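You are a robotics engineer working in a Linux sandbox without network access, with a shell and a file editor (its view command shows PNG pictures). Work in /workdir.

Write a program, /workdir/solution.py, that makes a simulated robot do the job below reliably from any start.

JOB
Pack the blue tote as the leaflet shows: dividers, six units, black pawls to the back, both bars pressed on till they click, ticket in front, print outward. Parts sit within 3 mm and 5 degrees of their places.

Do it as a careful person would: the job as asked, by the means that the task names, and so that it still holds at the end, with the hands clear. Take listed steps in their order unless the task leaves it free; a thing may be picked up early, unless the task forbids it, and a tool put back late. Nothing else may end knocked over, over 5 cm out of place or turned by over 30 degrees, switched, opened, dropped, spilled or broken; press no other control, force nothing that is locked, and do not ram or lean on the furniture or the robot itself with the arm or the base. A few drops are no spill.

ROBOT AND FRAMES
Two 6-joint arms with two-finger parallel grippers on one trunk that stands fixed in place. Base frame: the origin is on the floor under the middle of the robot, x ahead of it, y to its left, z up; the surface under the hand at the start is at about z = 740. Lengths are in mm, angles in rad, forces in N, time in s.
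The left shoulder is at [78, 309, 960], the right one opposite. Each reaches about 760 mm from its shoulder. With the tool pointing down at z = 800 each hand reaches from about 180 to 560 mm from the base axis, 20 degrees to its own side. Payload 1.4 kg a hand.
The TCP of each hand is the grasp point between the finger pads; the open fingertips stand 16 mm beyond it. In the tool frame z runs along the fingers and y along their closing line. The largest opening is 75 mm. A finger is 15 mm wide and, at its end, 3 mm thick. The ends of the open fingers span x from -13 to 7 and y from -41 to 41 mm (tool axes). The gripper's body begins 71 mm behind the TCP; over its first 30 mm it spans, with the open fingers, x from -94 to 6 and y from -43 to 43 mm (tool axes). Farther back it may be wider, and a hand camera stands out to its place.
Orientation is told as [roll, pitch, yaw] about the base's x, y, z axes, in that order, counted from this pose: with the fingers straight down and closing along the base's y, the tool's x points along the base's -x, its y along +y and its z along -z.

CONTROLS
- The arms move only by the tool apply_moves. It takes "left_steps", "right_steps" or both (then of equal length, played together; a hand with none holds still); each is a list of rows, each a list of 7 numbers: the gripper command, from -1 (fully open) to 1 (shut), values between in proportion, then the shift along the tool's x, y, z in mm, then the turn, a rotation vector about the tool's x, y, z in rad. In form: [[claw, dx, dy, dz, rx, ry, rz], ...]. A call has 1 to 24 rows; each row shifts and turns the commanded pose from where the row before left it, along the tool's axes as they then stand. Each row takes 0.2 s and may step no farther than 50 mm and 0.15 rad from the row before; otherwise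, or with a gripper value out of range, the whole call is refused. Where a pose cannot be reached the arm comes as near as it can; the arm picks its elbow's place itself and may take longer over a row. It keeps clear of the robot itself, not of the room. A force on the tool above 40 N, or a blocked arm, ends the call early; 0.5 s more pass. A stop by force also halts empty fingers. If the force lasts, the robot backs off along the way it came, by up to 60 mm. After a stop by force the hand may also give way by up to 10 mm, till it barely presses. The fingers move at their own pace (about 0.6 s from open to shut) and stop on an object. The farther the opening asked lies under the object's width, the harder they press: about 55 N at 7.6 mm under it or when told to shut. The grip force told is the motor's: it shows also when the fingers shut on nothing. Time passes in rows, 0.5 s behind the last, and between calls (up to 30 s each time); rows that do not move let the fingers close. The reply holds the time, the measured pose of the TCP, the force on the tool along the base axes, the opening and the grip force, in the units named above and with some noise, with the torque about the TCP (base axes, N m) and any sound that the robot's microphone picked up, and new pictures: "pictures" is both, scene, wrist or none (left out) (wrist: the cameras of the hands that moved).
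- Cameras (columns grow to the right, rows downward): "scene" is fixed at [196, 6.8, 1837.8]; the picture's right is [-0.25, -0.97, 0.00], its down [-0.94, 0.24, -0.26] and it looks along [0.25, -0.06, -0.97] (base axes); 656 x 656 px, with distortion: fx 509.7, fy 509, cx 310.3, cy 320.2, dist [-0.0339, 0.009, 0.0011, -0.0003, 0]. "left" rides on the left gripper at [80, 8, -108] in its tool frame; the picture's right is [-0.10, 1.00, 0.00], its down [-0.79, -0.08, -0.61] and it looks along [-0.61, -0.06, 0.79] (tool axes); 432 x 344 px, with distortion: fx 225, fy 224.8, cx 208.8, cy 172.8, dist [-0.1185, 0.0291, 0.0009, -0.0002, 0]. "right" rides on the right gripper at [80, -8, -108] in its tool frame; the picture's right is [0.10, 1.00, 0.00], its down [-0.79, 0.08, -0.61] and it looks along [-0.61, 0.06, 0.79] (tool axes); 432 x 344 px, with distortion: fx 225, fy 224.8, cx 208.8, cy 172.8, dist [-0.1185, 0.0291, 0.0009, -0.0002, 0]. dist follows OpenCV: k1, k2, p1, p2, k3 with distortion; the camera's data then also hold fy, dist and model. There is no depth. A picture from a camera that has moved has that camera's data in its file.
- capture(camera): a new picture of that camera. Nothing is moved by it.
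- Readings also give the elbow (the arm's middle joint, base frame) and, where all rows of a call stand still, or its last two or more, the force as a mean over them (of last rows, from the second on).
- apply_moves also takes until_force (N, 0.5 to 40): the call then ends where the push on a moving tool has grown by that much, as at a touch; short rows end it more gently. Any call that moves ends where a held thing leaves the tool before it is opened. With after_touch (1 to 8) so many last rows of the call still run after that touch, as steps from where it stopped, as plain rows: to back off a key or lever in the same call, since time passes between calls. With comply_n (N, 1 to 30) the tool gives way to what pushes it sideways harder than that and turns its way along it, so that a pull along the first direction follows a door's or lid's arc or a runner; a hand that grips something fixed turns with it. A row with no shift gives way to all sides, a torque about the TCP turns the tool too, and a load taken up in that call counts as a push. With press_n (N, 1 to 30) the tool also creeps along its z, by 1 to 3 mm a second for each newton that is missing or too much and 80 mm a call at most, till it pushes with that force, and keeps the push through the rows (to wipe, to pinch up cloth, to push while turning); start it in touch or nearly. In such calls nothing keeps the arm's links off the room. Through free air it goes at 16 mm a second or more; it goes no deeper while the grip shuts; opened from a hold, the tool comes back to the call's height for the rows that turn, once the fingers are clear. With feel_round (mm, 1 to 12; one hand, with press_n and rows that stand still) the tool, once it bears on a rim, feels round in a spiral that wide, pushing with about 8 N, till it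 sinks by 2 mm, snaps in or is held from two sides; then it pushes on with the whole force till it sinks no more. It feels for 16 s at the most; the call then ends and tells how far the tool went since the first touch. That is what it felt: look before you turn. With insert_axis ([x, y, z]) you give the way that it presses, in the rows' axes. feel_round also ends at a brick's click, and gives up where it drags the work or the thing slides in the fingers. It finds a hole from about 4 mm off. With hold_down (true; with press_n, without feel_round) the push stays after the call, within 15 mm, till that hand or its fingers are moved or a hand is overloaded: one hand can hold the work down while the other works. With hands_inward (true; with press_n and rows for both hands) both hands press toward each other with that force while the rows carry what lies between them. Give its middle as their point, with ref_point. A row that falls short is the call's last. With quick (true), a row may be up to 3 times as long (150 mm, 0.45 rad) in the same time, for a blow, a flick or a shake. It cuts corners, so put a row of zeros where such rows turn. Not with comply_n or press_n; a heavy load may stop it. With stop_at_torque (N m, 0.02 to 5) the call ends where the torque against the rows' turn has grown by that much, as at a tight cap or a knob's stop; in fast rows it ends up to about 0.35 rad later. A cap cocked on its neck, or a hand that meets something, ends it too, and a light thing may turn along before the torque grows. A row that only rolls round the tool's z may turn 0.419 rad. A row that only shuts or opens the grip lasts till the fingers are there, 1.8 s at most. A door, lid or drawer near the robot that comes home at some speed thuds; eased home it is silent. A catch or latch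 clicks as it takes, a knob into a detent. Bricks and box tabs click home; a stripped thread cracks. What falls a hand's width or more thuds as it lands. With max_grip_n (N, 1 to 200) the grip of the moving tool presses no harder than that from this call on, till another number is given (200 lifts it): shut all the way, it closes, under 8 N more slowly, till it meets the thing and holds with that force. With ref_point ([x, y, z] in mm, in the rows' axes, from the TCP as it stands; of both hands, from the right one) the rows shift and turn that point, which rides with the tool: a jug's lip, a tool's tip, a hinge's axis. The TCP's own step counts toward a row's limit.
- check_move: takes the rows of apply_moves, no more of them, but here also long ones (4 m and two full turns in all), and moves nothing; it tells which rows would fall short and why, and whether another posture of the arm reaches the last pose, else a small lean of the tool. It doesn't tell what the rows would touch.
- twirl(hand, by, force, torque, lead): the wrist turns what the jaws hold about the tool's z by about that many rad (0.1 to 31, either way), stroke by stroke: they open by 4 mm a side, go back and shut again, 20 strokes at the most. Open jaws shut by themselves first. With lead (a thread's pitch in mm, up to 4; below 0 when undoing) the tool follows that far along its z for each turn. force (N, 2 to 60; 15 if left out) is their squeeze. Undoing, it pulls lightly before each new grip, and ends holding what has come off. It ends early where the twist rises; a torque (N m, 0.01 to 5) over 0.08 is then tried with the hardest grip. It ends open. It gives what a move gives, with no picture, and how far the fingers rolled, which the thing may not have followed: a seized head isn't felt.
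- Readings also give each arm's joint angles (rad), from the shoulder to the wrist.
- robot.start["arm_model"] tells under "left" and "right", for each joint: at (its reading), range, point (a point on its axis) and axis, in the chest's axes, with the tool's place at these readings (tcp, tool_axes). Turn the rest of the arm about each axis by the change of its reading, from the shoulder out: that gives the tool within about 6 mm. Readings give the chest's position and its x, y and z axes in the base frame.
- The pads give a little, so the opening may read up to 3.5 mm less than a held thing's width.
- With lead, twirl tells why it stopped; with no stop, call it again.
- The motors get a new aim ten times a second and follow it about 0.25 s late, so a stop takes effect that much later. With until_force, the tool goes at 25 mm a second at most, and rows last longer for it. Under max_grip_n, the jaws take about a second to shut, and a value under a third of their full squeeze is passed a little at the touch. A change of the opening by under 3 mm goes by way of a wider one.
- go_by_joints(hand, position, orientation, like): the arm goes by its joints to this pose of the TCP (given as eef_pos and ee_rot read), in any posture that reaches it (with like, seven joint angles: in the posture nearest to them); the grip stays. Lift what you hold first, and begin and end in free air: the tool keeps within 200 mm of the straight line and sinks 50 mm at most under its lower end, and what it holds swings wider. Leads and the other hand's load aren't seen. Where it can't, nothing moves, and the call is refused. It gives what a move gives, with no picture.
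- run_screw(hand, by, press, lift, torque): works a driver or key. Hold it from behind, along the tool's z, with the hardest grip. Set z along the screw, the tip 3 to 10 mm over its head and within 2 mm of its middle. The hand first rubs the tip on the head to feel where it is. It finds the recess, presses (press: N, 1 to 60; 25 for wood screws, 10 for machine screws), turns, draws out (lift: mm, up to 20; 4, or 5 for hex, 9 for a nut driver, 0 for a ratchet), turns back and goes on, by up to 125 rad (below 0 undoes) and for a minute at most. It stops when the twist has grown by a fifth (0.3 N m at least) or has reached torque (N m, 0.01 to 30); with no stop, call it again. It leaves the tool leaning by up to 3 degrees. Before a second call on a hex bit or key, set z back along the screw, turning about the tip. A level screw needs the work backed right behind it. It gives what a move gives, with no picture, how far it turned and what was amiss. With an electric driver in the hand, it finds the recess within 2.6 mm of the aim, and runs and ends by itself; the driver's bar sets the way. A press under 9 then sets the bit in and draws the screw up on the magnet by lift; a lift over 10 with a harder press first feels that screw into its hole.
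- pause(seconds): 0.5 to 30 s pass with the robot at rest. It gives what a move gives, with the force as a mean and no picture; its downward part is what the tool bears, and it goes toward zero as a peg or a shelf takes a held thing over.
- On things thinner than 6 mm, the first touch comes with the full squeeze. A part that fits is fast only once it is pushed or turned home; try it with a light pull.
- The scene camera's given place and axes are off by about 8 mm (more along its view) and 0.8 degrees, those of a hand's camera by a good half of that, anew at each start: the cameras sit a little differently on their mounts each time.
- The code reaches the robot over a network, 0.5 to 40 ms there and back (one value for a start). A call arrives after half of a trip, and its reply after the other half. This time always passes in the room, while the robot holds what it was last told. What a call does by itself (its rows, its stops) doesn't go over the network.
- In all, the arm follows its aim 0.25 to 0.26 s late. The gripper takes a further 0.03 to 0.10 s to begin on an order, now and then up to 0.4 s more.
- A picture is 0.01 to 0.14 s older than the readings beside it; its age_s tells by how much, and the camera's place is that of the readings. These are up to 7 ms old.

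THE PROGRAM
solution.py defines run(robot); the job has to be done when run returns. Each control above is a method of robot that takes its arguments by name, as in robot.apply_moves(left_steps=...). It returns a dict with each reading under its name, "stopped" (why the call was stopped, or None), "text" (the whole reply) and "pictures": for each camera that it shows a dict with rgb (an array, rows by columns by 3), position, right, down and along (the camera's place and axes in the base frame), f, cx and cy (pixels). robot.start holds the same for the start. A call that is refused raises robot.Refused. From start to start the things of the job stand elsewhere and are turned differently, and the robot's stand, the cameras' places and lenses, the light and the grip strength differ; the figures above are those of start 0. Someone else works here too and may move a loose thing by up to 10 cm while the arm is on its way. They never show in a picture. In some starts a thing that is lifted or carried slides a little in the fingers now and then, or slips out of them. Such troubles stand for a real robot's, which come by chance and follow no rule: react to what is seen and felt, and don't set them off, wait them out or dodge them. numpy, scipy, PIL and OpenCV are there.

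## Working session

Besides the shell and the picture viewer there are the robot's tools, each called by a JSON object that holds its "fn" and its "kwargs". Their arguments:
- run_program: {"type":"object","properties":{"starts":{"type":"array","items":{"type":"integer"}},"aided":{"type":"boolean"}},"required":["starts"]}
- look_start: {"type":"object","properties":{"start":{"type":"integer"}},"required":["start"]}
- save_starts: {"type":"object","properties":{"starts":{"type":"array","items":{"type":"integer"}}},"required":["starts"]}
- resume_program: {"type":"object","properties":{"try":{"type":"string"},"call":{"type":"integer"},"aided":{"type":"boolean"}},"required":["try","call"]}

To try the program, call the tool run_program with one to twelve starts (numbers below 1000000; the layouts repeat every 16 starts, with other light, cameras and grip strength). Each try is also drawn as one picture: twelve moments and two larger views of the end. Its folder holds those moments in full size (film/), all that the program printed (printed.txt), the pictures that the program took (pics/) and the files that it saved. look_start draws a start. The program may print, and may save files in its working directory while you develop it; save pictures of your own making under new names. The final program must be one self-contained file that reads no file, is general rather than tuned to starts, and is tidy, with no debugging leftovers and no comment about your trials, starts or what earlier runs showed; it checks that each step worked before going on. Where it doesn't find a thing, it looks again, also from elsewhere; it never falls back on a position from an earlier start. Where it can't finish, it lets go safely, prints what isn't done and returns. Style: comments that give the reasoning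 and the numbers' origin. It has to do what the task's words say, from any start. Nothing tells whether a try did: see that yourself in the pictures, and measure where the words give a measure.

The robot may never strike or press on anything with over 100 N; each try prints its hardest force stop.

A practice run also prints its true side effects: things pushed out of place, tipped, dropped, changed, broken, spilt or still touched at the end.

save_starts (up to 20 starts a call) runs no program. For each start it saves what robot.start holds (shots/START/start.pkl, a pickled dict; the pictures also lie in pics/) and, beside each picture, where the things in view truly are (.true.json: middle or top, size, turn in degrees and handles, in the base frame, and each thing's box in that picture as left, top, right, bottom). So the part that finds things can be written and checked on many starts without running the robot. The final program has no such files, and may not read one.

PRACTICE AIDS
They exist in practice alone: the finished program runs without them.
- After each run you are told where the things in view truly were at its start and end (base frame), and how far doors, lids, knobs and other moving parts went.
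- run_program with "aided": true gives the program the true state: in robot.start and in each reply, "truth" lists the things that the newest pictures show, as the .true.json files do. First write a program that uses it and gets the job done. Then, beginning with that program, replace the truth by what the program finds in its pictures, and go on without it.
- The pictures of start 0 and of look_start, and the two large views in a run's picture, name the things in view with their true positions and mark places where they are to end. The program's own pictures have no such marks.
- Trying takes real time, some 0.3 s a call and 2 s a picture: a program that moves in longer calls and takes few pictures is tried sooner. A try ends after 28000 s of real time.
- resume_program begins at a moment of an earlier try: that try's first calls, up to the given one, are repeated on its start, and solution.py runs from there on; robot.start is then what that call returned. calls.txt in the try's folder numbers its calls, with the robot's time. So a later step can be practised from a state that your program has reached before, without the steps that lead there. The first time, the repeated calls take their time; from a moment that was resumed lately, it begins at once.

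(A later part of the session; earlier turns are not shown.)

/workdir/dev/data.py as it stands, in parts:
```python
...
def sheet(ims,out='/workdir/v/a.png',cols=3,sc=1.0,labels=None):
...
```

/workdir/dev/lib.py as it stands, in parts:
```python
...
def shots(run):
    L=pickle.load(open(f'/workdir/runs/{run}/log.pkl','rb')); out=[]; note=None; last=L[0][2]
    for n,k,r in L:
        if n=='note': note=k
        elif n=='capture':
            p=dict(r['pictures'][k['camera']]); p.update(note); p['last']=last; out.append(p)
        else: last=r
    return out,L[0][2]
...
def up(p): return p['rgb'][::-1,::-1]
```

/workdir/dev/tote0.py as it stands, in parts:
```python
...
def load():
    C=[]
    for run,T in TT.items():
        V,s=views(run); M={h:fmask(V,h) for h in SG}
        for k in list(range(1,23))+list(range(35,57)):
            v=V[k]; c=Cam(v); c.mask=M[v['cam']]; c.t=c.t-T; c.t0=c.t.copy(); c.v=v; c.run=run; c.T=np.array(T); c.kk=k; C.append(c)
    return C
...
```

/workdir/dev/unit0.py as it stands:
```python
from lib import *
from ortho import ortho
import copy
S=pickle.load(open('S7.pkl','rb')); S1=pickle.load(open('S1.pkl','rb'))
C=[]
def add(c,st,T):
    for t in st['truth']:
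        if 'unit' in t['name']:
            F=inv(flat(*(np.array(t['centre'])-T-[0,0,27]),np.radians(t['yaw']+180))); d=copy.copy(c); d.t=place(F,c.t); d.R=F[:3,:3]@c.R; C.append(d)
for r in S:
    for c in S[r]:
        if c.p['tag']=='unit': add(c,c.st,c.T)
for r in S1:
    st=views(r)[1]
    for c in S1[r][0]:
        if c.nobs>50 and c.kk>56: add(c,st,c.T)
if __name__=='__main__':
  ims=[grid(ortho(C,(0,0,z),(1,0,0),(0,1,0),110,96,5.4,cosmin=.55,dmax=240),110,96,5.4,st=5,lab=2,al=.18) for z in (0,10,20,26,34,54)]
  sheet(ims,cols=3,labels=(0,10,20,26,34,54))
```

```bash
cd /workdir; cat src/b_shapes.py src/c_vision.py
```

```text
# ----------------------------------------------------------------------------
# Shapes: convex solids for what hides what, and edges to find in pictures
# ----------------------------------------------------------------------------

# Typical colours (RGB) in the cameras' pictures; only their hue and rough brightness count.
COLOURS = {"blue": (50, 90, 190), "grey": (120, 120, 124), "plate": (100, 100, 103),
           "white": (215, 205, 215), "yellow": (235, 200, 70), "black": (45, 45, 45),
           "green": (70, 130, 70), "wood": (180, 130, 100), "other": (150, 145, 145)}
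MATERIAL = {name: k for k, name in enumerate(COLOURS)}
RGB = np.array(list(COLOURS.values()), float)


class Shape:
    """A rigid shape in its own frame."""

    def __init__(self):
        self.solids, self.materials, self.corners = [], [], []
        self.points, self.tangents = np.zeros((0, 3)), np.zeros((0, 3))
        self.weights, self.edge_ids = np.zeros(0), np.zeros(0, int)

    def hull(self, corners, material):
        corners = np.array(corners, float)
        planes = np.unique(ConvexHull(corners).equations.round(4) + 0.0, axis=0)
        self.solids.append(planes[np.argsort(-planes[:, 2])])  # the top face comes first
        self.materials.append(MATERIAL[material])
        self.corners.append(corners)
        self.planes = np.concatenate(self.solids).astype(np.float32)
        self.firsts = np.cumsum([0] + [len(solid) for solid in self.solids[:-1]])
        self.low = np.concatenate(self.corners).min(0)
        self.high = np.concatenate(self.corners).max(0)

    def box(self, xs, ys, zs, material):
        self.hull(list(itertools.product(xs, ys, zs)), material)

    def prism(self, outline, zs, material):
        self.hull([(x, y, z) for x, y in outline for z in zs], material)

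    def cylinder(self, x, y, radius, zs, material):
        self.prism(ring(x, y, radius, 12), zs, material)

    def add_edge(self, points, tangents, weight):
        """Samples on one edge err together, so a long edge counts as about three samples."""
        share = weight * min(1.0, 3 / len(points))
        self.edge_ids = np.r_[self.edge_ids, np.full(len(points), self.edge_ids.max(initial=-1) + 1)]
        self.points = np.r_[self.points, points]
        self.tangents = np.r_[self.tangents, unit_vectors(tangents)]
        self.weights = np.r_[self.weights, np.full(len(points), share)]

    def line(self, start, end, weight=1.0, spacing=6.0):
        span = np.subtract(end, start, dtype=float)
        count = max(1, round(np.linalg.norm(span) / spacing))
        along = (np.arange(count)[:, None] + 0.5) / count
        self.add_edge(start + along * span, np.tile(span, (count, 1)), weight)

    def curve(self, points, weight=1.0):
        points = np.array(points, float)
        self.add_edge((points[1:] + points[:-1]) / 2, np.diff(points, axis=0), weight)

    def circle(self, x, y, z, radius, weight=1.0, count=16):
        points = np.c_[ring(x, y, radius, count), np.full(count, z)]
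        self.add_edge(points, np.roll(points, -1, 0) - np.roll(points, 1, 0), 2 * weight)

    def trace(self, origin, rays):
        """Where each ray first enters the shape (in ray lengths), the material there,
        and whether that is a top face."""
        depth = np.full(len(rays), np.inf)
        material, top = np.zeros(len(rays), int), np.zeros(len(rays), bool)
        slabs = (np.array([self.low, self.high]) - origin)[:, None] / (rays + 1e-9)
        near = np.nonzero(np.maximum(slabs.min(0).max(1), 0) < slabs.max(0).min(1))[0]
        if len(near):
            slope = rays[near].astype(np.float32) @ self.planes[:, :3].T
            slope[slope == 0] = 1e-9
            reach = -(self.planes[:, :3] @ origin.astype(np.float32) + self.planes[:, 3]) / slope
            enter = np.maximum.reduceat(np.where(slope < 0, reach, -np.inf), self.firsts, 1)
            leave = np.minimum.reduceat(np.where(slope > 0, reach, np.inf), self.firsts, 1)
            enter[(enter >= leave) | (enter < 0)] = np.inf
            first, rows = enter.argmin(1), np.arange(len(near))
            depth[near] = enter[rows, first]
            material[near] = np.array(self.materials)[first]
            top[near] = reach[rows, self.firsts[first]] == enter[rows, first]
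        return depth, material, top

    def distance(self, points):
        """A lower bound of each point's distance from the shape (below 0: inside)."""
        heights = points @ self.planes[:, :3].T + self.planes[:, 3]
        return np.maximum.reduceat(heights, self.firsts, 1).min(1)


def ring(x, y, radius, count):
    angles = np.arange(count) * 2 * np.pi / count
    return np.c_[x + radius * np.cos(angles), y + radius * np.sin(angles)]


def finger_shape(sign, carriage):
    """A finger in the tool's frame, at opening 0: a blade that thickens toward its root.

    The corners were triangulated from the hand cameras' pictures at several openings.
    The finger on the camera's side has its carriage in front.
    """
    shape, mirror = Shape(), np.array([1, sign, 1])
    tip, bend = (6, 2.9, 16.5), (6.3, 7.5, -10.9)
    knee, top = ((5.5, 24, -48.5), (3.1, 25.7, -68)) if carriage else ((6.4, 24.9, -53.1), (6.4, 25, -61.2))
    heel, flank, root = (-7, -0.3, 14), (-29.4, 1, -10.9), (-75, 3.6, -62)
    shape.hull(mirror * [tip, (6, 0, 16.5), heel, (-7, 2.4, 14), bend, (6.3, 0, -10.9), flank,
                         (-29.4, 6.5, -10.9)], "black")
    shape.hull(mirror * [bend, (6.3, 0, -10.9), flank, knee, top, (top[0], 2, top[2]), root,
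                         (-75, *top[1:]), (-75, 2, top[2])], "black")
    for start, end in ((tip, bend), (bend, knee), (knee, top), (heel, root), (top, (-30, *top[1:]))):
        trim = 0.1 * np.subtract(end, start)
        shape.line(mirror * (start + trim), mirror * (end - trim), spacing=3)
    if carriage:
        shape.box((1, 5), (-35 * sign, 20 * sign), (-70, -61.6), "black")
        shape.line((5, -35 * sign, -70), (5, -35 * sign, -66), spacing=2)
    return shape


def palm_shape(side):
    """The gripper's body (sizes from the task), the wrist, and the camera on its stalk."""
    shape = Shape()
    shape.box((-94, 1), (-43, 43), (-101, -70.5), "black")
    shape.line((1, -32 * side, -70.5), (1, -5 * side, -70.5), spacing=3)
    shape.cylinder(-44, 0, 33, (-200, -101), "black")
    return shape


TABLE_Z = 740.0  # given in the task

# The tote, measured on close-up pictures. Its frame lies in the middle of its
# underside, x toward the back (the leaflet), y to the left.
TOTE_X, TOTE_Y, TOTE_RIM = 106.0, 134.4, 64.0
WALL, FLOOR = 2.5, 8.0
SLOT_Y, SLOT_TOP = 44.5, 58.0
SOCKET_X, SOCKET_Y = 114.0, 89.0


def tote_shape():
    shape = Shape()
    shape.box((-TOTE_X, TOTE_X), (-TOTE_Y, TOTE_Y), (0, FLOOR), "blue")
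    in_x, in_y = TOTE_X - WALL, TOTE_Y - WALL
    for s in (1, -1):
        shape.box((s * in_x, s * TOTE_X), (-TOTE_Y, TOTE_Y), (0, TOTE_RIM), "blue")
        shape.box((-TOTE_X, TOTE_X), (s * in_y, s * TOTE_Y), (0, TOTE_RIM), "blue")
        shape.line((s * TOTE_X, -128, TOTE_RIM), (s * TOTE_X, 128, TOTE_RIM), 1.5, 8)
        shape.line((s * in_x, -126, TOTE_RIM), (s * in_x, 126, TOTE_RIM), 0.5, 8)
        shape.line((-98, s * in_y, TOTE_RIM), (98, s * in_y, TOTE_RIM), 0.5, 8)
        shape.box((-70, 70), (s * TOTE_Y, s * 144.6), (59, TOTE_RIM), "blue")  # the handle
        shape.line((-66, s * 144.6, TOTE_RIM), (66, s * 144.6, TOTE_RIM), 0.7, 8)
        shape.box((-112, -TOTE_X), (s * 32, s * 41), (14, 58), "blue")  # the pocket's side
        shape.box((-5, 5), (s * 126.5, s * in_y), (FLOOR, SLOT_TOP), "blue")  # ribs
        for t in (1, -1):
            shape.box((s * 98, s * in_x), (t * 39.5, t * 49.5), (FLOOR, SLOT_TOP), "blue")
            shape.line((t * 74, s * TOTE_Y, TOTE_RIM), (t * 102, s * TOTE_Y, TOTE_RIM), 0.7, 7)
            shape.line((t * 70, s * 137, TOTE_RIM), (t * 70, s * 143, TOTE_RIM), 0.4, 3)
            shape.line((s * 105.7, t * 134.1, 10), (s * 105.7, t * 134.1, 58), 0.3, 8)
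            shape.cylinder(s * SOCKET_X, t * SOCKET_Y, 8.2, (48, TOTE_RIM), "blue")
            shape.circle(s * SOCKET_X, t * SOCKET_Y, TOTE_RIM, 8.2)
            shape.circle(s * SOCKET_X, t * SOCKET_Y, TOTE_RIM, 4.1, 0.7, 12)
    shape.box((-112, -TOTE_X), (-41, 41), (14, 19), "blue")
    return shape


# ----------------------------------------------------------------------------
# Seeing: fit the shapes' edges to a picture and update the belief
# ----------------------------------------------------------------------------


class Thing:
    """A rigid thing that stands in the room or rides in a hand."""

    def __init__(self, belief, name, shape):
        self.belief, self.name, self.shape = belief, name, shape
        self.block = belief.add(np.zeros(6))
        self.hand, self.nominal = None, None

    def put(self, frame, sigmas, hand=None):
        """Forget the pose and start from frame (in the hand's tool frame if one is given)."""
        self.hand, self.nominal = hand, frame
        self.belief.reset(self.block, np.array(sigmas, float))

    def locate(self):
        parent, motion = self.hand.locate() if self.hand else (np.eye(4), None)
        return self.belief.frame(parent, motion, self.nominal, self.block)

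    @property
    def frame(self):
        return self.locate()[0]


class View:
    """One picture with its lens, and a function that locates its camera."""

    def __init__(self, picture, locate):
        self.image = picture["rgb"].astype(np.float32)
        self.focal = np.array([picture["f"], picture.get("fy", picture["f"])])
        self.centre = np.array([picture["cx"], picture["cy"]])
        self.dist = np.array(picture.get("dist", np.zeros(5)), float)
        self.locate = locate

    def pixels(self, local):
        """Pixels of points given in the camera's frame (OpenCV's lens model)."""
        x, y = np.moveaxis(local[..., :2] / np.maximum(local[..., 2:], 1e-3), -1, 0)
        k1, k2, p1, p2, k3 = self.dist
        r = np.minimum(x * x + y * y, 4.0)
        gain = 1 + r * (k1 + r * (k2 + r * k3))
        bent = [x * gain + 2 * p1 * x * y + p2 * (r + 2 * x * x),
                y * gain + 2 * p2 * x * y + p1 * (r + 2 * y * y)]
        return np.stack(bent, -1) * self.focal + self.centre

    def project(self, points):
        return self.pixels(place(inv(self.locate()[0]), points))

    def inside(self, pixels, border=3):
        size = np.array(self.image.shape[1::-1])
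        return ((pixels > border) & (pixels < size - 1 - border)).all(-1)

    def sample(self, pixels):
        maps = pixels.astype(np.float32).reshape(len(pixels), -1, 2)
        colours = cv2.remap(self.image, maps, None, cv2.INTER_CUBIC,
                            borderMode=cv2.BORDER_REPLICATE)
        return colours.reshape(pixels.shape[:-1] + (3,))


def camera_pose(picture):
    axes = np.array([picture["right"], picture["down"], picture["along"]], float).T
    return pose(picture["position"], Rotation.from_matrix(axes).as_matrix())


def trace_all(bodies, origin, rays):
    """Shape.trace over (shape, frame) pairs, with the table's wood under them all."""
    depth = np.where(rays[:, 2] < 0, (TABLE_Z - 1 - origin[2]) / (rays[:, 2] - 1e-9), np.inf)
    material = np.where(rays[:, 2] < 0, MATERIAL["wood"], MATERIAL["other"])
    top, owner = np.zeros(len(rays), bool), np.full(len(rays), -1)
    for k, (shape, frame) in enumerate(bodies):
        hit = shape.trace(place(inv(frame), origin), rays @ frame[:3, :3])
        nearer = hit[0] < depth
        depth[nearer], material[nearer], top[nearer] = (part[nearer] for part in hit)
        owner[nearer] = k
    return depth, material, top, owner


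class Edges:
    """The visible edge samples of some things in one view, and the picture across each."""

    STEP = 0.5  # px between the values of a profile

    def __init__(self, view, things, hiding):
        self.view, self.things = view, things
        camera = view.locate()[0]
        origin = camera[:3, 3]
        frames = [thing.frame for thing in things]
        self.owner = np.concatenate([np.full(len(t.shape.points), k) for k, t in enumerate(things)])
        self.local = np.concatenate([t.shape.points for t in things])
        self.weights = np.concatenate([t.shape.weights for t in things])
        points = np.concatenate([place(f, t.shape.points) for f, t in zip(frames, things)])
        tangents = np.concatenate([t.shape.tangents @ f[:3, :3].T for f, t in zip(frames, things)])
        seen_from = place(inv(camera), points)
        across = np.cross(unit_vectors(points - origin), tangents)
        # An edge that points nearly at the camera has no clear direction in the picture.
        keep = np.nonzero((seen_from[:, 2] > 25) & view.inside(view.pixels(seen_from))
                          & (np.linalg.norm(across, axis=1) > 0.25))[0]
        points, tangents = points[keep], tangents[keep]
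        across = unit_vectors(across[keep]) * seen_from[keep, 2:] / view.focal[0]  # one pixel

        # What lies on the edge, and 1.5 and 3.5 px to each side of it?
        rays = np.concatenate([points + k * across for k in (-1.5, 0, 1.5, -3.5, 3.5)]) - origin
        bodies = [(t.shape, f) for t, f in zip(things, frames)] + hiding
        depth, material, top, body = (part.reshape(5, -1) for part in trace_all(bodies, origin, rays))
        ahead = (1 - depth) * np.linalg.norm(points - origin, axis=1)  # mm in front of the edge
        own = body == self.owner[keep]
        clear = (ahead[1] < 1.5) & ((ahead < 8) | own).all(0) & (own[0] | own[2])
        # A faint edge within one colour is drowned by a change of colour close by.
        clear &= (material[0] != material[2]) | (material[3:] == material[0]).all(0)
        swap = (own[2] & ~own[0]) | (own[2] & (ahead[2] > ahead[0]))
        rows = np.arange(len(keep))
        inner, outer = np.where(swap, 2, 0), np.where(swap, 0, 2)
        self.choose_cues(material[inner, rows][clear], material[outer, rows][clear],
                         top[inner, rows][clear], top[outer, rows][clear])
        keep, points = keep[clear], points[clear]
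        self.owner, self.local, self.weights = self.owner[keep], self.local[keep], self.weights[keep]
        self.pixels = view.project(points)
        self.along = unit_vectors(view.project(points + 0.1 * tangents[clear]) - self.pixels)
        outward = view.project(points + np.where(swap, -1, 1)[clear, None] * across[clear]) - self.pixels
        self.normal = unit_vectors(outward - self.along * (outward * self.along).sum(1, keepdims=True))

    def choose_cues(self, inner, outer, inner_top, outer_top):
        """Between unlike hues, use the colour mix that is blind to the shading of the inner
        side. Between like hues use brightness, with its sign where that is known."""
        a, b = unit_vectors(RGB[inner]), unit_vectors(RGB[outer])
        blind = b - a * (a * b).sum(1, keepdims=True)
        self.by_hue = np.linalg.norm(blind, axis=1) > 0.15
        self.by_hue &= (inner != MATERIAL["black"]) & (outer != MATERIAL["black"])
        self.mix = np.where(self.by_hue[:, None], unit_vectors(blind), a)
        ratio = np.log(RGB[outer].sum(1) / RGB[inner].sum(1))
        lit_from_above = (inner == outer) * (1.0 * outer_top - inner_top)
        self.sign = np.where(self.by_hue, 1, np.where(abs(ratio) > 0.5, np.sign(ratio), lit_from_above))

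    def predict(self):
        """Each sample's offset from where its profile was taken, and its slope by the unknowns."""
        camera, camera_motion = self.view.locate()
        back = inv(camera)
        offsets = np.zeros(len(self.owner))
        slopes = np.zeros((len(self.owner), camera_motion.shape[1]))
        for k, thing in enumerate(self.things):
            mine = self.owner == k
            frame, motion = thing.locate()
            points = place(frame, self.local[mine])
            probes = place(back, points + 0.05 * np.r_[np.zeros((1, 3)), np.eye(3)][:, None])
            across = ((self.view.pixels(probes) - self.pixels[mine]) * self.normal[mine]).sum(-1)
            gradient = (across[1:] - across[0]).T / 0.05
            offsets[mine] = across[0]
            slopes[mine] = np.c_[gradient, np.cross(points, gradient)] @ (motion - camera_motion)
        return offsets, slopes

    def measure(self, reach):
        """Profiles across the edges: score (0 to 1) tells how much a place looks like the
        edge, slope is the plain gradient, whose peak gives its place."""
        self.offsets = np.arange(-np.ceil(reach) - 3, np.ceil(reach) + 3.1, self.STEP)
        middle = self.pixels[:, None] + self.offsets[:, None] * self.normal[:, None]
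        colours = np.mean([self.view.sample(middle + k * self.along[:, None]) for k in (-1.2, 0, 1.2)], 0)
        channel = (colours * self.mix[:, None]).sum(-1)
        bright = np.linalg.norm(colours, axis=-1) + 30
        cue = np.where(self.by_hue[:, None], channel / bright / 0.04, np.log(bright) / 0.07)
        score, self.slope = (
            np.where(self.sign[:, None] == 0, abs(change), change * self.sign[:, None])
            for change in (gaussian_filter1d(values, 0.8 / self.STEP, order=1, mode="nearest") / self.STEP
                           for values in (cue, channel)))
        self.score = np.tanh(np.maximum(score, 0)) * self.view.inside(middle, 1)
        peak = np.zeros(score.shape, bool)
        peak[:, 1:-1] = (self.slope[:, 1:-1] >= self.slope[:, :-2]) & (self.slope[:, 1:-1] > self.slope[:, 2:])
        self.score *= peak & (self.slope > 1.0)

    def match(self, expected, width):
        """The best edge near each expected offset, and its score."""
        nearness = np.exp(-0.5 * ((self.offsets - expected[:, None]) / width) ** 2)
        best = np.clip((self.score * nearness).argmax(1), 1, len(self.offsets) - 2)
        rows = np.arange(len(best))
        before, at, after = (self.slope[rows, best + k] for k in (-1, 0, 1))
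        fraction = np.clip(0.5 * (before - after) / np.minimum(before - 2 * at + after, -1e-6), -1, 1)
        return self.offsets[best] + self.STEP * fraction, self.score[rows, best]

    def search(self, spread, centre, scale, rng):
        """The likeliest draw from the prior, sought within some scale of the draw centre,
        at which the profiles were taken. spread turns draws into offsets (px).

        Annealing: draws are rated on blurred scores, and the best are shaken and
        rated again on sharper ones.
        """
        size = np.sqrt(np.mean(spread**2, 0))
        steps = rng.normal(size=(900, len(size))) * np.minimum(1.2, scale / (size + 1e-9))
        steps[0] = 0
        worth = np.where(self.by_hue, 1.0, 0.5) * np.sqrt(self.weights)
        worth *= 60 / worth.sum()  # a full match outweighs any draw that the prior allows
        blur = max(min(size.max(), scale) / 4, 1.0)
        while True:
            cells = blur / self.STEP
            scores = gaussian_filter1d(maximum_filter1d(self.score, 2 * int(cells) + 1), cells * 0.6)
            index = np.rint((steps @ spread.T - self.offsets[0]) / self.STEP).astype(int)
            rating = scores[np.arange(len(scores)), np.clip(index, 0, len(self.offsets) - 1)] @ worth
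            best = steps[np.argsort(0.5 * ((centre + steps) ** 2).sum(1) - rating)[:45]]
            if blur < 0.6:
                return best[0]
            shake = np.minimum(blur / (size + 1e-9), 0.6) * rng.normal(size=(855, len(size)))
            steps = np.r_[best, np.repeat(best, 19, 0) + shake * rng.uniform(0.3, 1.2, (855, 1))]
            blur *= 0.75


EDGE_SIGMA = 0.6  # px: with it a whole edge errs by 0.35 px, as rounded rims do
SURE = 0.72  # right fits find 0.7 to 0.9 of the edges, half-right ones under 0.6


class Fit:
    """One try to fit things to a view. The belief's mean is prior + root @ draw."""

    def __init__(self, belief, view, things, hiding, root, rng):
        prior = belief.mean.copy()
        self.draw, self.shares, self.rating = np.zeros(len(prior)), {}, 0.0
        for scale in (np.inf, 5.0, 0.0, 0.0):  # px; edges are chosen anew after each stage
            belief.mean = prior + root @ self.draw
            self.edges = edges = Edges(view, things, hiding())
            if len(edges.owner) < 8:
                self.shares = {}
                break
            spread = edges.predict()[1] @ root
            doubt = np.percentile(np.linalg.norm(spread, axis=1), 90)
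            if scale == np.inf:
                self.doubt = doubt
            if scale and doubt > 0.8:
                edges.measure(min(3.5 * min(doubt, scale) + 2, 110))
                axes = np.linalg.svd(spread, full_matrices=False)[2][:6 * len(things)]
                self.draw += axes.T @ edges.search(spread @ axes.T, axes @ self.draw, scale, rng)
            else:
                edges.measure(4)
            for width in (3.0, 2.0, 2.0, 1.4, 1.4) if scale else (1.4, 1.2, 1.0):
                belief.mean = prior + root @ self.draw
                self.refine(root, width)
            if doubt <= 0.8 and scale < np.inf:
                break
        belief.mean = prior

    def refine(self, root, width):
        """A robust Gauss-Newton step toward the edges found within width (px)."""
        edges = self.edges
        expected, slopes = edges.predict()
        found, score = edges.match(expected, width)
        spread, self.miss = slopes @ root, found - expected
        weights = edges.weights * score / EDGE_SIGMA**2 / (1 + (self.miss / (0.6 * width)) ** 2) ** 2
        self.normal = np.eye(len(self.draw)) + spread.T @ (spread * weights[:, None])
        self.draw = np.linalg.solve(self.normal, spread.T @ (weights * (self.miss + spread @ self.draw)))
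        self.good = (abs(self.miss) < 1.0) & (score > 0.3)
        self.shares = {}
        for k, thing in enumerate(edges.things):
            mine = edges.owner == k
            if mine.sum() >= 8:
                self.shares[thing] = np.average(self.good[mine], weights=edges.weights[mine])
        self.rating = np.average(self.good, weights=edges.weights) - self.draw @ self.draw / 300


def observe(belief, view, things, hiding, accept=0.5):
    """Update the belief from one picture, and give the share of edges found of each thing
    that is in view. Nothing changes unless all of those reach the share accept.

    hiding() lists the (shape, frame) pairs of all else that may cover an edge.
    """
    rng = np.random.default_rng(0)
    values, vectors = np.linalg.eigh(belief.cov)
    root = vectors * np.sqrt(np.maximum(values, 0))
    fits = [Fit(belief, view, things, hiding, root, rng)]
    while len(fits) < 4 and fits[-1].shares and fits[-1].rating < SURE and fits[0].doubt > 2:
        fits.append(Fit(belief, view, things, hiding, root, rng))
    view.fit = best = max(fits, key=lambda fit: fit.rating)
    if best.shares and min(best.shares.values()) >= accept:
        belief.mean = belief.mean + root @ best.draw
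        belief.cov = root @ np.linalg.solve(best.normal, root.T)
    return best.shares
```

```bash
cd /workdir; cat src/d_arm.py; cat dev/log_head.py dev/mk.sh dev/lib.py
```

```text
# ----------------------------------------------------------------------------
# The arms: where they truly are, and how to bring them to a pose
# ----------------------------------------------------------------------------

# Friction: a joint moves once its command is this far (rad) from the band's middle.
FRICTION = np.array([6.5, 26.5, 17.5, 22.5, 19.5, 14.0]) * 1e-3
BAND_MIDDLE = np.array([-0.5, -4.5, -1.5, -1.5, -0.5, 0.0]) * 1e-3
# How links depart from their motors, fitted to hand-camera poses: bend per N m of
# weight, and backlash (the link trails the motor's last motion).
BEND = np.array([0.0, 0.8, 2.5, 1.3, 10.0, 0.0]) * 1e-3
BACKLASH = np.array([2.9, 1.3, 0.0, 1.2, 2.5, 2.5]) * 1e-3
OFFSET_SIGMA = np.array([12, 12, 12, 45, 45, 45]) * 1e-3
SLOP_SIGMA = np.array([1.0, 0.8, 0.8, 1.5, 1.5, 3.0]) * 1e-3  # what the fit leaves
STAND_PITCH = -0.013
OPEN = 75.0


def tool_reading(reply, name):
    return pose(reply[name + "_eef_pos"],
                Rotation.from_euler("xyz", reply[name + "_ee_rot"]).as_matrix() @ DOWN)


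class HandPart:
    """A finger (sign 1 or -1: its side along the tool's y) or the palm (sign 0)."""

    def __init__(self, arm, sign):
        self.arm, self.sign, self.name = arm, sign, f"{arm.name} hand {sign}"
        self.shape = finger_shape(sign, sign == arm.side) if sign else palm_shape(arm.side)

    def locate(self):
        tool, motion = self.arm.locate()
        return tool @ pose((0, self.sign * self.arm.opening / 2, 0)), motion

    @property
    def frame(self):
        return self.locate()[0]


class Arm:
    def __init__(self, rig, name):
        self.rig, self.belief, self.name, self.side = rig, rig.belief, name, SIDE[name]
        start = rig.robot.start
        self.offsets = self.belief.add(OFFSET_SIGMA)
        self.bend = self.belief.add(0.3 * BEND + 3e-4)
        self.backlash = self.belief.add(np.array([1, 0.5, 0.3, 1, 1, 3]) * 1e-3)
        self.slop = self.belief.add(SLOP_SIGMA)
        self.mount_error = self.belief.add([4, 3, 5, 0.008, 0.008, 0.008])
        self.command = tool_reading(start, name)
        self.mount = inv(self.command) @ camera_pose(start["pictures"][name])
        self.joints = inverse(self.side, self.command)
        self.play = np.zeros(6)  # -1 to 1: the side of its backlash that each motor is on
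        self.opening, self.asked_opening = start[name + "_gripper_width"], OPEN
        self.force = np.zeros(3)
        self.parts = [HandPart(self, sign) for sign in (1, -1, 0)]

    def advance(self, joints):
        step = joints - self.joints
        self.play = np.clip(self.play + step / 0.003, -1, 1)
        # The unexplained error is new after a joint has gone some 0.15 rad.
        self.belief.fade(self.slop, np.exp(-abs(step) / 0.15), SLOP_SIGMA)
        self.joints = joints

    def read(self, reply):
        reading = tool_reading(reply, self.name)
        self.advance(inverse(self.side, reading))
        self.opening = reply[self.name + "_gripper_width"]
        self.force = np.array(reply[self.name + "_ft_force"])

    def true_joints(self, joints, play):
        mean = self.belief.mean
        weight = gravity_torques(*forward(self.side, joints))
        return (joints + mean[self.offsets] + mean[self.slop] + (BEND + mean[self.bend]) * weight
                - (BACKLASH + mean[self.backlash]) * play), weight

    def stand(self):
        return self.belief.frame(np.eye(4), None, pose((0, 0, 960), rot((0, STAND_PITCH, 0))),
                                 self.rig.stand)

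    def locate(self, joints=None, play=None):
        """The tool's true pose, and its motion by the unknowns."""
        joints = self.joints if joints is None else joints
        play = self.play if play is None else play
        angles, weight = self.true_joints(joints, play)
        tool, points, directions = forward(self.side, angles)
        stand, motion = self.stand()
        base = stand @ pose((0, 0, -960))
        directions = directions @ base[:3, :3].T
        twists = np.c_[np.cross(place(base, points), directions), directions].T
        motion[:, self.offsets] = motion[:, self.slop] = twists
        motion[:, self.bend] = twists * weight
        motion[:, self.backlash] = -twists * play
        return base @ tool, motion

    @property
    def tool(self):
        return self.locate()[0]

    def locate_camera(self):
        return self.belief.frame(*self.locate(), self.mount, self.mount_error)

    def view(self, picture):
        """A picture tells the camera's read pose more finely than a reply tells the tool's."""
        self.advance(inverse(self.side, camera_pose(picture) @ inv(self.mount)))
        return View(picture, self.locate_camera)

    def joints_for(self, tool, play=0.0):
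        """The readings at which the tool truly has this pose."""
        angles = inverse(self.side, pose((0, 0, 960)) @ inv(self.stand()[0]) @ tool)
        joints = angles - self.belief.mean[self.offsets]
        return joints + angles - self.true_joints(joints, play)[0]

    def margin(self, tool):
        return joint_margin(self.joints_for(tool))

    def rows_to(self, joints):
        """Rows that take the command to these joint angles, each within a row's limits."""
        goal = forward(self.side, joints)[0]
        turn = rotvec(self.command[:3, :3].T @ goal[:3, :3])
        shift = goal[:3, 3] - self.command[:3, 3]
        count = int(max(np.linalg.norm(shift) / 49, np.linalg.norm(turn) / 0.148)) + 1
        claw = float(np.clip(1 - 2 * self.asked_opening / OPEN, -1, 1))
        rows = [[claw, *((self.command[:3, :3] @ rot(turn * k / count)).T @ shift / count).tolist(),
                 *(turn / count).tolist()] for k in range(count)]
        self.command = goal
        return rows

    def send(self, commands, **options):
        """Play joint commands. Gives the reason if the robot stopped early."""
        rows = [row for joints in commands for row in self.rows_to(joints)]
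        for first in range(0, len(rows), 24):
            reply = self.rig.call("apply_moves", **{self.name + "_steps": rows[first:first + 24]}, **options)
            if reply["stopped"] or "commanded pose is now" in reply["text"]:
                self.command = tool_reading(reply, self.name)
                return reply["stopped"] or "stopped"
            if "out of reach" in reply["text"]:
                self.rehome()
                return "out of reach"
        return None

    def rehome(self):
        """After rows that fell short the command is unknown; this sets it anew."""
        self.command = forward(self.side, self.joints)[0]
        angles = Rotation.from_matrix(self.command[:3, :3] @ DOWN).as_euler("xyz")
        self.rig.call("go_by_joints", hand=self.name, position=self.command[:3, 3].tolist(),
                      orientation=angles.tolist())

    def led(self, path):
        """Commands that lead each moving joint by its friction. At the end they return to
        the middle of the friction band, so that the arm does not creep."""
        commands = []
        for joints in path:
            step = joints - self.joints
            moving = abs(step) > 0.0012
            commands.append(joints + BAND_MIDDLE + FRICTION * np.sign(step) * moving)
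            self.advance(np.where(moving, joints, self.joints))
        return commands + commands[-1:] + [path[-1] + BAND_MIDDLE]

    def follow(self, path, **options):
        return self.send(self.led(path), **options)

    def joint_path(self, goal, step=0.09):
        """Straight in joint space, with a gentle start and end."""
        count = int(abs(goal - self.joints).max() / step * 1.4) + 2
        shares = 0.5 - 0.5 * np.cos(np.pi * np.arange(1, count + 1) / count)
        return self.joints + shares[:, None] * (goal - self.joints)

    def line_path(self, goal, step=20.0, start=None):
        """Straight in the room, to a true pose."""
        start = self.tool if start is None else start
        turn, shift = rotvec(start[:3, :3].T @ goal[:3, :3]), goal[:3, 3] - start[:3, 3]
        count = int(max(np.linalg.norm(shift), 300 * np.linalg.norm(turn)) / step) + 2
        shares = np.sin(0.5 * np.pi * np.arange(1, count + 1) / count)
        poses = [pose(start[:3, 3] + s * shift, start[:3, :3] @ rot(s * turn)) for s in shares]
        path, play, last = [], self.play, self.joints_for(start, self.play)
        for tool in poses:
            play = np.clip(play + (self.joints_for(tool, play) - last) / 0.003, -1, 1)
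            last = self.joints_for(tool, play)
            path.append(last)
        return path

    def set_opening(self, opening, **options):
        self.asked_opening = opening
        return self.send([inverse(self.side, self.command)], **options)


class Rig:
    """The robot with its cameras, and the belief about it and about the things."""

    def __init__(self, robot):
        self.robot, self.belief = robot, Belief()
        self.stand = self.belief.add([10, 3, 3, 0.003, 0.004, 0.002])
        self.arms = {name: Arm(self, name) for name in SIDE}
        self.heard = ""

    def call(self, control, **arguments):
        reply = getattr(self.robot, control)(**arguments)
        for arm in self.arms.values():
            arm.read(reply)
        self.heard += reply["text"]
        return reply


import pickle as _pickle, time as _time
class Logged:
    def __init__(s,robot):
        s._r=robot; s.start=robot.start; s.Refused=robot.Refused; s.log=[('start',{},robot.start)]
    def __getattr__(s,n):
        def f(**k):
            r=getattr(s._r,n)(**k); s.log.append((n,k,r)); return r
        return f
    def note(s,tag,**k): s.log.append(('note',dict(k,tag=tag),None))
    def save(s): _pickle.dump(s.log,open('log.pkl','wb'))
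np.set_printoptions(precision=2,suppress=True,linewidth=170)
def extra(r): return [x for x in r['text'].split('\n') if x and not x.startswith(('left_','right_','chest','clock'))]
#!/bin/bash
cd /workdir; cat src/[a-z]_*.py dev/log_head.py "$@" > solution.py; python -c "import ast;ast.parse(open('solution.py').read())"
import os,glob
os.environ.setdefault('OMP_NUM_THREADS','1'); os.environ.setdefault('OPENBLAS_NUM_THREADS','1')
import pickle,time
for _f in sorted(glob.glob('/workdir/src/[a-z]_*.py')): exec(compile(open(_f).read(),_f,'exec'))
np.set_printoptions(precision=2,suppress=True,linewidth=170)
from data import views,sheet,grid
def overlay(view,sc=2,flip=True):
    e=view.fit.edges; im=cv2.resize(view.image.astype(np.uint8),None,fx=sc,fy=sc,interpolation=cv2.INTER_CUBIC)
    for p,g,m,n in zip(e.pixels,getattr(view.fit,'good',[]),getattr(view.fit,'miss',[]),e.normal):
        cv2.circle(im,tuple(int(round(x)) for x in (p+.5)*sc-.5),1,(0,255,0) if g else (255,0,0),-1)
    return im[::-1,::-1] if flip and im.shape[0]!=im.shape[1] else im
def shots(run):
    L=pickle.load(open(f'/workdir/runs/{run}/log.pkl','rb')); out=[]; note=None; last=L[0][2]
    for n,k,r in L:
        if n=='note': note=k
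        elif n=='capture':
            p=dict(r['pictures'][k['camera']]); p.update(note); p['last']=last; out.append(p)
        else: last=r
    return out,L[0][2]
class Fake:
    def __init__(s,start): s.start=start
def up(p): return p['rgb'][::-1,::-1]
```

```bash
cd /workdir; cat dev/e5.py dev/unit1.py; ls shots/0 shots/0/pics; python -c "
import json;d=json.load(open('shots/0/pics/000_scene.true.json'));print(json.dumps(d)[:3500])"
```

```text
def run(robot):
    robot=Logged(robot)
    try: go(robot)
    finally: robot.save()
def go(robot):
    rig=Rig(robot); L,R=rig.arms['left'],rig.arms['right']; rng=np.random.default_rng(1)
    tr=robot.start['truth']
    T=np.array([t for t in tr if t['name']=='long divider'][0]['centre'])+[12,268,-37]
    U=[np.array(t['centre']) for t in tr if 'unit' in t['name']]; U.sort(key=lambda u:u[0])
    def to(a,p,yaw,lean,side=0):
        q=inverse(a.side,pose(p,hand_axes(yaw*DEG,lean*DEG)@rot((side*DEG,0,0))))
        if joint_margin(q)<0: print('skip',a.name,p,yaw,lean,q); return False
        s=a.follow(a.joint_path(q)); 
        if s: print('stop',s)
        robot.note('arrive',arm=a.name,goal=q,got=a.joints.copy()); return True
    def pic(tag,*arms):
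        for a in arms:
            robot.note(tag,arm=a.name,state={b.name:(b.joints.copy(),b.play.copy(),b.opening) for b in (L,R)}); robot.capture(camera=a.name)
    for a in (L,R):
        to(a,[300,300*a.side,1000],0,10)
        for yaw,lean,p in ((0,10,[T[0]-20,T[1]+40*a.side,900]),(-60*a.side,15,[T[0]-20,T[1]+40*a.side,900]),(50*a.side,20,[T[0]-10,T[1]+60*a.side,910]),(0,35,[T[0]-60,T[1]+20*a.side,900])):
            if to(a,p,yaw,lean): pic('tote',a)
        to(a,[T[0]+10,T[1]-40,930],0,30)
        for w in (75,55,35,15,0):
            a.set_opening(w); rig.call('pause',seconds=.5); pic('fingers',a)
        a.set_opening(75)
        if a is R:
            for dx,dy,dz,yaw,lean,side in ((-60,0,40,0,25,0),(0,0,0,0,25,0),(0,25,5,0,25,0),(-5,-20,0,0,15,0),(-5,10,10,0,15,0),(0,40,0,0,30,0),(-60,40,40,0,25,0)):
                if to(a,[T[0]+135+dx,T[1]-195+dy,855+dz],yaw,lean,side): pic('leaf',a)
        to(a,[300,400*a.side,1000],0,10)
    to(L,U[0]+[0,0,150],0,0)
    for u in U[:2]:
        for yaw,lean,d in ((0,0,(0,0,55)),(-90,0,(0,0,55)),(90,0,(0,0,55)),(0,-20,(-20,0,60)),(0,30,(-10,0,60)),(-90,30,(0,10,60)),(-130,-15,(0,10,60))):
            if to(L,u+d+[0,0,20],yaw,lean): pic('unit',L)
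    to(L,[330,300,1000],0,10)
    to(L,[350,70,980],-70,62)
    for yaw in (0,45,90,-45,-90):
        if to(R,[400,-90,950],yaw,0): pic('mutual',L)
    R.set_opening(0)
    for yaw in (-90,0,90):
        if to(R,[400,-90,950],yaw,0): pic('mutual',L)
    R.set_opening(75)
    to(L,[300,400,1000],0,10)
    for yaw,lean,d in ((0,0,(-80,-270,135)),(0,20,(-150,-230,135)),(90,0,(-30,-280,135)),(90,0,(60,-280,135)),(-90,0,(-30,-280,135)),(-90,0,(50,-300,135)),(90,30,(-30,-330,135)),(-90,25,(-30,-230,135)),(0,-15,(20,-280,140)),(45,10,(-140,-300,135))):
        if to(R,T+d,yaw,lean): pic('rack',R)
    to(R,[300,-400,1000],0,10)
from fit import *
from unit0 import C as CC
G=dict(R=32,zt=26,zb=12.5,ro=12.7,ri=10.5,H=54,cx=27.5,cy=-18.7,cz=36,co=13.7,ci=12.2,x0=-38,x1=-43.5,x2=-45.3,x3=-45.3,x4=-48.5,ox=0,oy=0)
def build(g):
    g=type('o',(),g); sh=Shape()
    a=np.linspace(-np.pi/2,np.pi/2,13); arc=np.c_[g.R*np.cos(a)+g.ox,g.R*np.sin(a)+g.oy]
    front=np.array([(g.x0,g.R),(g.x1,18),(g.x2,0),(g.x3,-20),(g.x4,-g.R)])
    sh.prism(np.r_[arc,front[:4],[(g.x3,-g.R)]],(g.zb,g.zt),'white'); sh.prism([front[3],front[4],(-40,-g.R)],(g.zb,g.zt),'white')
    for z,w in ((g.zt,1),(g.zb,.5)):
        Z=lambda P:np.c_[P,np.full(len(P),z)]
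        sh.curve(Z(arc[:7]),w); sh.curve(Z(arc[6:]),w)
        fr=np.array([front[k]+(front[k+1]-front[k])*t for k in range(4) for t in (0,1/3,2/3)]+[front[4]]); sh.curve(Z(fr),w)
        for s in (1,-1): sh.line((-34,s*g.R,z),(-2,s*g.R,z),w,4)
    for x,y,z0,z,ro,ri in ((0,0,g.zt,g.H,g.ro,g.ri),(g.cx,g.cy,g.zt,g.cz,g.co,g.ci)):
        sh.cylinder(x,y,ro,(z0,z),'white'); sh.cylinder(x,y,ri,(z-1,z+.05),'grey'); sh.circle(x,y,z,ro,.5); sh.circle(x,y,z,ri)
    return [sh]
B=Belief(); P=Params(B,build,G,{'*':1.5}); u=Thing(B,'u',P.shapes[0]); cb=B.add(np.zeros(6))
L=[]
for c in CC:
    d=c.t-[3,0,25]; D=np.linalg.norm(d); uv=c.proj(np.array([3,0,25.]))
    if D<270 and (-d@c.R[:,2])>.6*D and 30<uv[0]<400 and 30<uv[1]<310 and c.mask[max(0,int(uv[1])-25):int(uv[1])+25,max(0,int(uv[0])-30):int(uv[0])+30].mean()<.05: L.append(c)
for it in range(4):
    u.shape=P.shapes[0]; SH=[]; ims=[]; E=[]
    for c in L:
        u.put(flat(3.4,0,740),[1,1,.6,.003,.003,.012]); m=pose(c.t+[0,0,740],c.R)
        v=View(c.p if hasattr(c,'p') else c.v,lambda:B.frame(np.eye(4),None,m,cb)); r=observe(B,v,[u],lambda:[],.3); SH.append(r.get(u,0)); E.append(B.mean[u.block].copy())
        uv=(v.project(np.array([[3,0,765.]]))[0]*3).astype(int); im=np.pad(overlay(v,3,False),((150,150),(150,150),(0,0))); ims.append(im[uv[1]:uv[1]+300,uv[0]:uv[0]+300][::-1,::-1])
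    P.absorb()
P.show(); print(len(L),np.percentile(SH,[5,25,50,75]),np.mean(E,0),np.std(E,0)); sheet(ims[::len(ims)//12][:12],cols=6)
shots/0:
pics
start.pkl

shots/0/pics:
000_left.json
000_left.png
000_left.true.json
000_right.json
000_right.png
000_right.true.json
000_scene.json
000_scene.png
000_scene.true.json
{"time_s": 0.0, "things": [{"name": "long divider", "centre": [540.0, -353.0, 777.0], "size": [262.0, 3.0, 50.0], "yaw": 0.0, "tilt": 0, "foot_top_z": [752.0, 802.0], "box": [410, 201, 453, 313]}, {"name": "short divider", "centre": [575.0, -277.0, 777.0], "size": [205.0, 3.0, 50.0], "yaw": 0.0, "tilt": 0, "foot_top_z": [752.0, 802.0], "box": [378, 206, 410, 295]}, {"name": "short divider", "centre": [557.0, -307.0, 777.0], "size": [205.0, 3.0, 50.0], "yaw": 0.0, "tilt": 0, "foot_top_z": [752.0, 802.0], "box": [393, 209, 426, 299]}, {"name": "finished ratchet unit", "centre": [441.0, 126.0, 767.0], "size": [90.0, 76.0, 54.0], "yaw": 11.0, "tilt": 0, "foot_top_z": [740.0, 794.0], "box": [207, 333, 248, 379]}, {"name": "finished ratchet unit", "centre": [433.0, 240.0, 767.0], "size": [90.0, 76.0, 54.0], "yaw": -7.0, "tilt": 0, "foot_top_z": [740.0, 794.0], "box": [160, 352, 197, 395]}, {"name": "finished ratchet unit", "centre": [572.0, 143.0, 767.0], "size": [90.0, 76.0, 54.0], "yaw": -178.0, "tilt": 0, "foot_top_z": [740.0, 794.0], "box": [195, 275, 232, 319]}, {"name": "finished ratchet unit", "centre": [572.0, 259.0, 767.0], "size": [90.0, 76.0, 54.0], "yaw": 0.0, "tilt": 0, "foot_top_z": [740.0, 794.0], "box": [138, 293, 175, 336]}, {"name": "finished ratchet unit", "centre": [687.0, 137.0, 767.0], "size": [90.0, 76.0, 54.0], "yaw": 0.0, "tilt": 0, "foot_top_z": [740.0, 794.0], "box": [182, 234, 218, 273]}, {"name": "finished ratchet unit", "centre": [689.0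, 245.0, 767.0], "size": [90.0, 76.0, 54.0], "yaw": 180.0, "tilt": 0, "foot_top_z": [740.0, 794.0], "box": [139, 239, 176, 281]}, {"name": "lot ticket", "centre": [428.0, -298.0, 789.0], "size": [74.0, 2.0, 74.0], "yaw": -90.0, "tilt": 0, "foot_top_z": [752.0, 826.0], "box": [404, 298, 444, 318]}, {"name": "yellow stacking bar", "centre": [540.0, -391.0, 753.0], "size": [18.0, 248.0, 22.0], "yaw": -90.0, "tilt": 0, "foot_top_z": [742.0, 764.0], "box": [424, 207, 466, 308]}, {"name": "yellow stacking bar", "centre": [540.0, -431.0, 753.0], "size": [18.0, 248.0, 22.0], "yaw": -90.0, "tilt": 0, "foot_top_z": [742.0, 764.0], "box": [440, 202, 483, 304]}, {"name": "folded blue t-shirt", "centre": [418.0, 503.0, 769.0], "size": [286.0, 372.0, 20.0], "yaw": -89.0, "tilt": 0, "foot_top_z": [756.0, 781.0], "box": [-17, 325, 138, 517]}, {"name": "folded blue t-shirt", "centre": [425.0, 506.0, 749.0], "size": [286.0, 372.0, 20.0], "yaw": -91.0, "tilt": 0, "foot_top_z": [736.0, 762.0], "box": [-10, 325, 124, 397]}, {"name": "jack board", "centre": [404.0, -817.0, 755.0], "size": [30.0, 44.0, 19.0], "yaw": -90.0, "tilt": 0, "foot_top_z": [746.0, 765.0]}]}
```

View /workdir/start0/pics/000_scene.png

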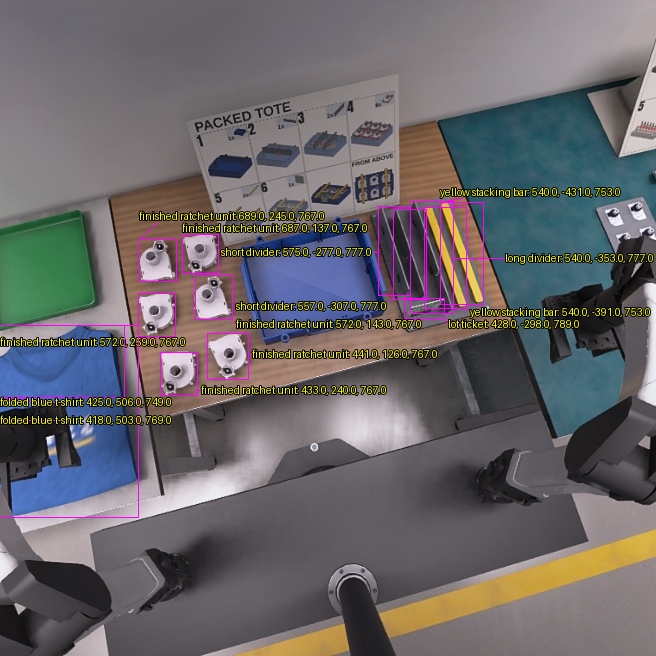

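```bash
cd /workdir/dev; cat data.py | head -60; cat cal7.py; cat fit.py; cat > t.py <<'E'
from lib import *
S,st=shots('007_start5')
ims=[cv2.resize(up(p),None,fx=1.25,fy=1.25,interpolation=cv2.INTER_CUBIC) for p in S if p['tag']=='rack']
print(len(ims)); sheet(ims[:9],cols=3)
E
python t.py
```

```text
import pickle, numpy as np, cv2
from kin import *
np.set_printoptions(precision=2,suppress=True,linewidth=170)
def views(run):
    L=pickle.load(open(f'/workdir/runs/{run}/log.pkl','rb')); out=[]
    for n,k,r in L:
        if n=='capture':
            c=k['camera']; p=dict(r['pictures'][c]); p['cam']=c; p['last']=k['last']; p['cmd']=k['cmd']; p['truth']=r.get('truth'); out.append(p)
    return out,L[0][2]
def sheet(ims,out='/workdir/v/a.png',cols=3,sc=1.0,labels=None):
    ims=[cv2.resize(i,None,fx=sc,fy=sc,interpolation=cv2.INTER_CUBIC) if sc!=1 else i.copy() for i in ims]
    h=max(i.shape[0] for i in ims); w=max(i.shape[1] for i in ims); rows=(len(ims)+cols-1)//cols
    W=np.zeros((rows*h,cols*w,3),np.uint8)
    for k,i in enumerate(ims):
        i=np.ascontiguousarray(i)
        if labels: cv2.putText(i,str(labels[k]),(3,14),0,.5,(255,255,0),1)
        W[k//cols*h:k//cols*h+i.shape[0],k%cols*w:k%cols*w+i.shape[1]]=i
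    cv2.imwrite(out,W[...,::-1])
from vis0 import Cam, samp
def rect(c,o,ex,ey,w,h,sc):
    """view of the plane through o; ex = picture right, ey = picture up"""
    u,v=np.meshgrid(np.arange(-w/2,w/2,1/sc),-np.arange(-h/2,h/2,1/sc))
    P=np.array(o,float)+u[...,None]*np.array(ex,float)+v[...,None]*np.array(ey,float)
    uv=c.proj(P).astype(np.float32)
    return cv2.remap(c.img,uv[...,0],uv[...,1],cv2.INTER_CUBIC)
def grid(im,w,h,sc,st=10,lab=2,off=(0,0),sg=(1,1),al=.25):
    im=np.clip(im,0,255).astype(np.uint8).copy(); ov=im.copy(); tx=[]
    for k in range(-200,200):
        x=int(round((sg[0]*(k*st-off[0])+w/2)*sc)); y=int(round((h/2-sg[1]*(k*st-off[1]))*sc))
        if 0<=x<im.shape[1]:
            ov[:,x]=(255,255,0) if k%lab==0 else (255,255,255)
            if k%lab==0: tx.append((k*st,(x+1,im.shape[0]-3)))
        if 0<=y<im.shape[0]:
            ov[y]=(255,255,0) if k%lab==0 else (255,255,255)
            if k%lab==0: tx.append((k*st,(1,y-2)))
    im=cv2.addWeighted(im,1-al,ov,al,0)
    for t,p in tx: cv2.putText(im,str(t),p,0,.4,(255,255,0),1)
    return im
from lib import *
from vis0 import Cam
def calibrated(run):
    V,st=shots(run); rig=Rig(Fake(st)); B=rig.belief; tote=Thing(B,'tote',tote_shape())
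    T=np.array([t for t in st['truth'] if t['name']=='long divider'][0]['centre'])+[12,268,-37]
    tote.put(pose(T),[1,1,.3,.001,.001,.005]); out=[]
    for h,a in rig.arms.items(): observe(B,a.view(st['pictures'][h]),a.parts,lambda:[])
    for ps in range(2):
      out=[]
      for p in V:
        pass
        for h,b in rig.arms.items():
            b.advance(p['state'][h][0]); b.play=p['state'][h][1].copy(); b.opening=p['state'][h][2]
        a=rig.arms[p['arm']]; v=a.view(p); hid=lambda:[(x.shape,x.frame) for b in rig.arms.values() for x in b.parts]
        if p['tag']=='fingers' and a.opening>30 and ps==0: observe(B,v,a.parts,lambda:[(tote.shape,tote.frame)])
        r=observe(B,v,[tote],hid,.65 if p['tag']!='fingers' else 2)
        c=Cam(p); F=inv(tote.frame)@a.locate_camera()[0]; c.t=F[:3,3]; c.R=F[:3,:3]; c.p=p; c.rep=(r.get(tote,0),0); c.T=T; c.st=st
        c.tools={h:inv(tote.frame)@b.tool for h,b in rig.arms.items()}
        uv=np.stack(np.meshgrid(np.arange(0,432,2.),np.arange(0,344,2.)),-1); rays=c.rays(uv)
        m=trace_all([(x.shape,inv(tote.frame)@x.frame) for x in a.parts],c.t,rays)[3]>=0
        c.mask=cv2.dilate(cv2.resize(m.reshape(172,216).astype(np.float32),(432,344)),np.ones((7,7)))
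        out.append(c); c.ov=overlay(v) if hasattr(v.fit,"good") else None
    return out
if __name__=='__main__':
    S={r:calibrated(r) for r in ('007_start5','007_start13')}; pickle.dump(S,open('S7.pkl','wb'))
    for r,C in S.items(): print([c.p['tag'][:1]+str(int(c.rep[0]*10)) for c in C])
from lib import *
import lib
class Params:
    """shape parameters as a block of the belief; build(dict)->list of shapes"""
    def __init__(s,belief,build,values,sigmas):
        s.b=belief; s.build=build; s.v=dict(values); s.keys=[k for k in values if sigmas.get(k,sigmas['*'])>0]
        s.sig=np.array([sigmas.get(k,sigmas['*']) for k in s.keys],float); s.block=belief.add(s.sig); s.lin()
    def lin(s):
        s.shapes=s.build(s.v); D=[s.build({**s.v,k:s.v[k]+1e-3}) for k in s.keys]
        for i,sh in enumerate(s.shapes):
            sh.dP=np.stack([(d[i].points-sh.points)/1e-3 if d[i].points.shape==sh.points.shape else 0*sh.points for d in D],-1); sh.par=s
    def absorb(s,damp=1.):
        s.sd=np.sqrt(np.diag(s.b.cov)[s.block])
        for k,x in zip(s.keys,s.b.mean[s.block]): s.v[k]+=damp*x
        s.b.reset(s.block,s.sig); s.lin()
    def show(s): print(' '.join(f'{k}={s.v[k]:.2f}({d:.2f})' for k,d in zip(s.keys,s.sd)))
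_init=Edges.__init__; _pred=Edges.predict
def predict(self):
    if not hasattr(self,'base'):
        self.base=self.local.copy(); self.idx=np.zeros(len(self.owner),int)
        for k,t in enumerate(self.things):
            m=self.owner==k
            if m.any(): self.idx[m]=np.linalg.norm(self.base[m][:,None]-t.shape.points[None],axis=-1).argmin(1)
    for k,t in enumerate(self.things):
        if hasattr(t.shape,'dP'):
            m=self.owner==k; p=t.shape.par; self.local[m]=self.base[m]+t.shape.dP[self.idx[m]]@p.b.mean[p.block]
    off,sl=_pred(self); back=inv(self.view.locate()[0])
    for k,t in enumerate(self.things):
        if hasattr(t.shape,'dP'):
            m=self.owner==k; p=t.shape.par
            if not m.any(): continue
            pr=place(back@t.frame,self.local[m]+.05*np.r_[np.zeros((1,3)),np.eye(3)][:,None])
            a=(self.view.pixels(pr)*self.normal[m]).sum(-1); g=(a[1:]-a[0]).T/.05
            sl[m,p.block]=np.einsum('ni,nik->nk',g,t.shape.dP[self.idx[m]])
    return off,sl
Edges.predict=predict
8
```

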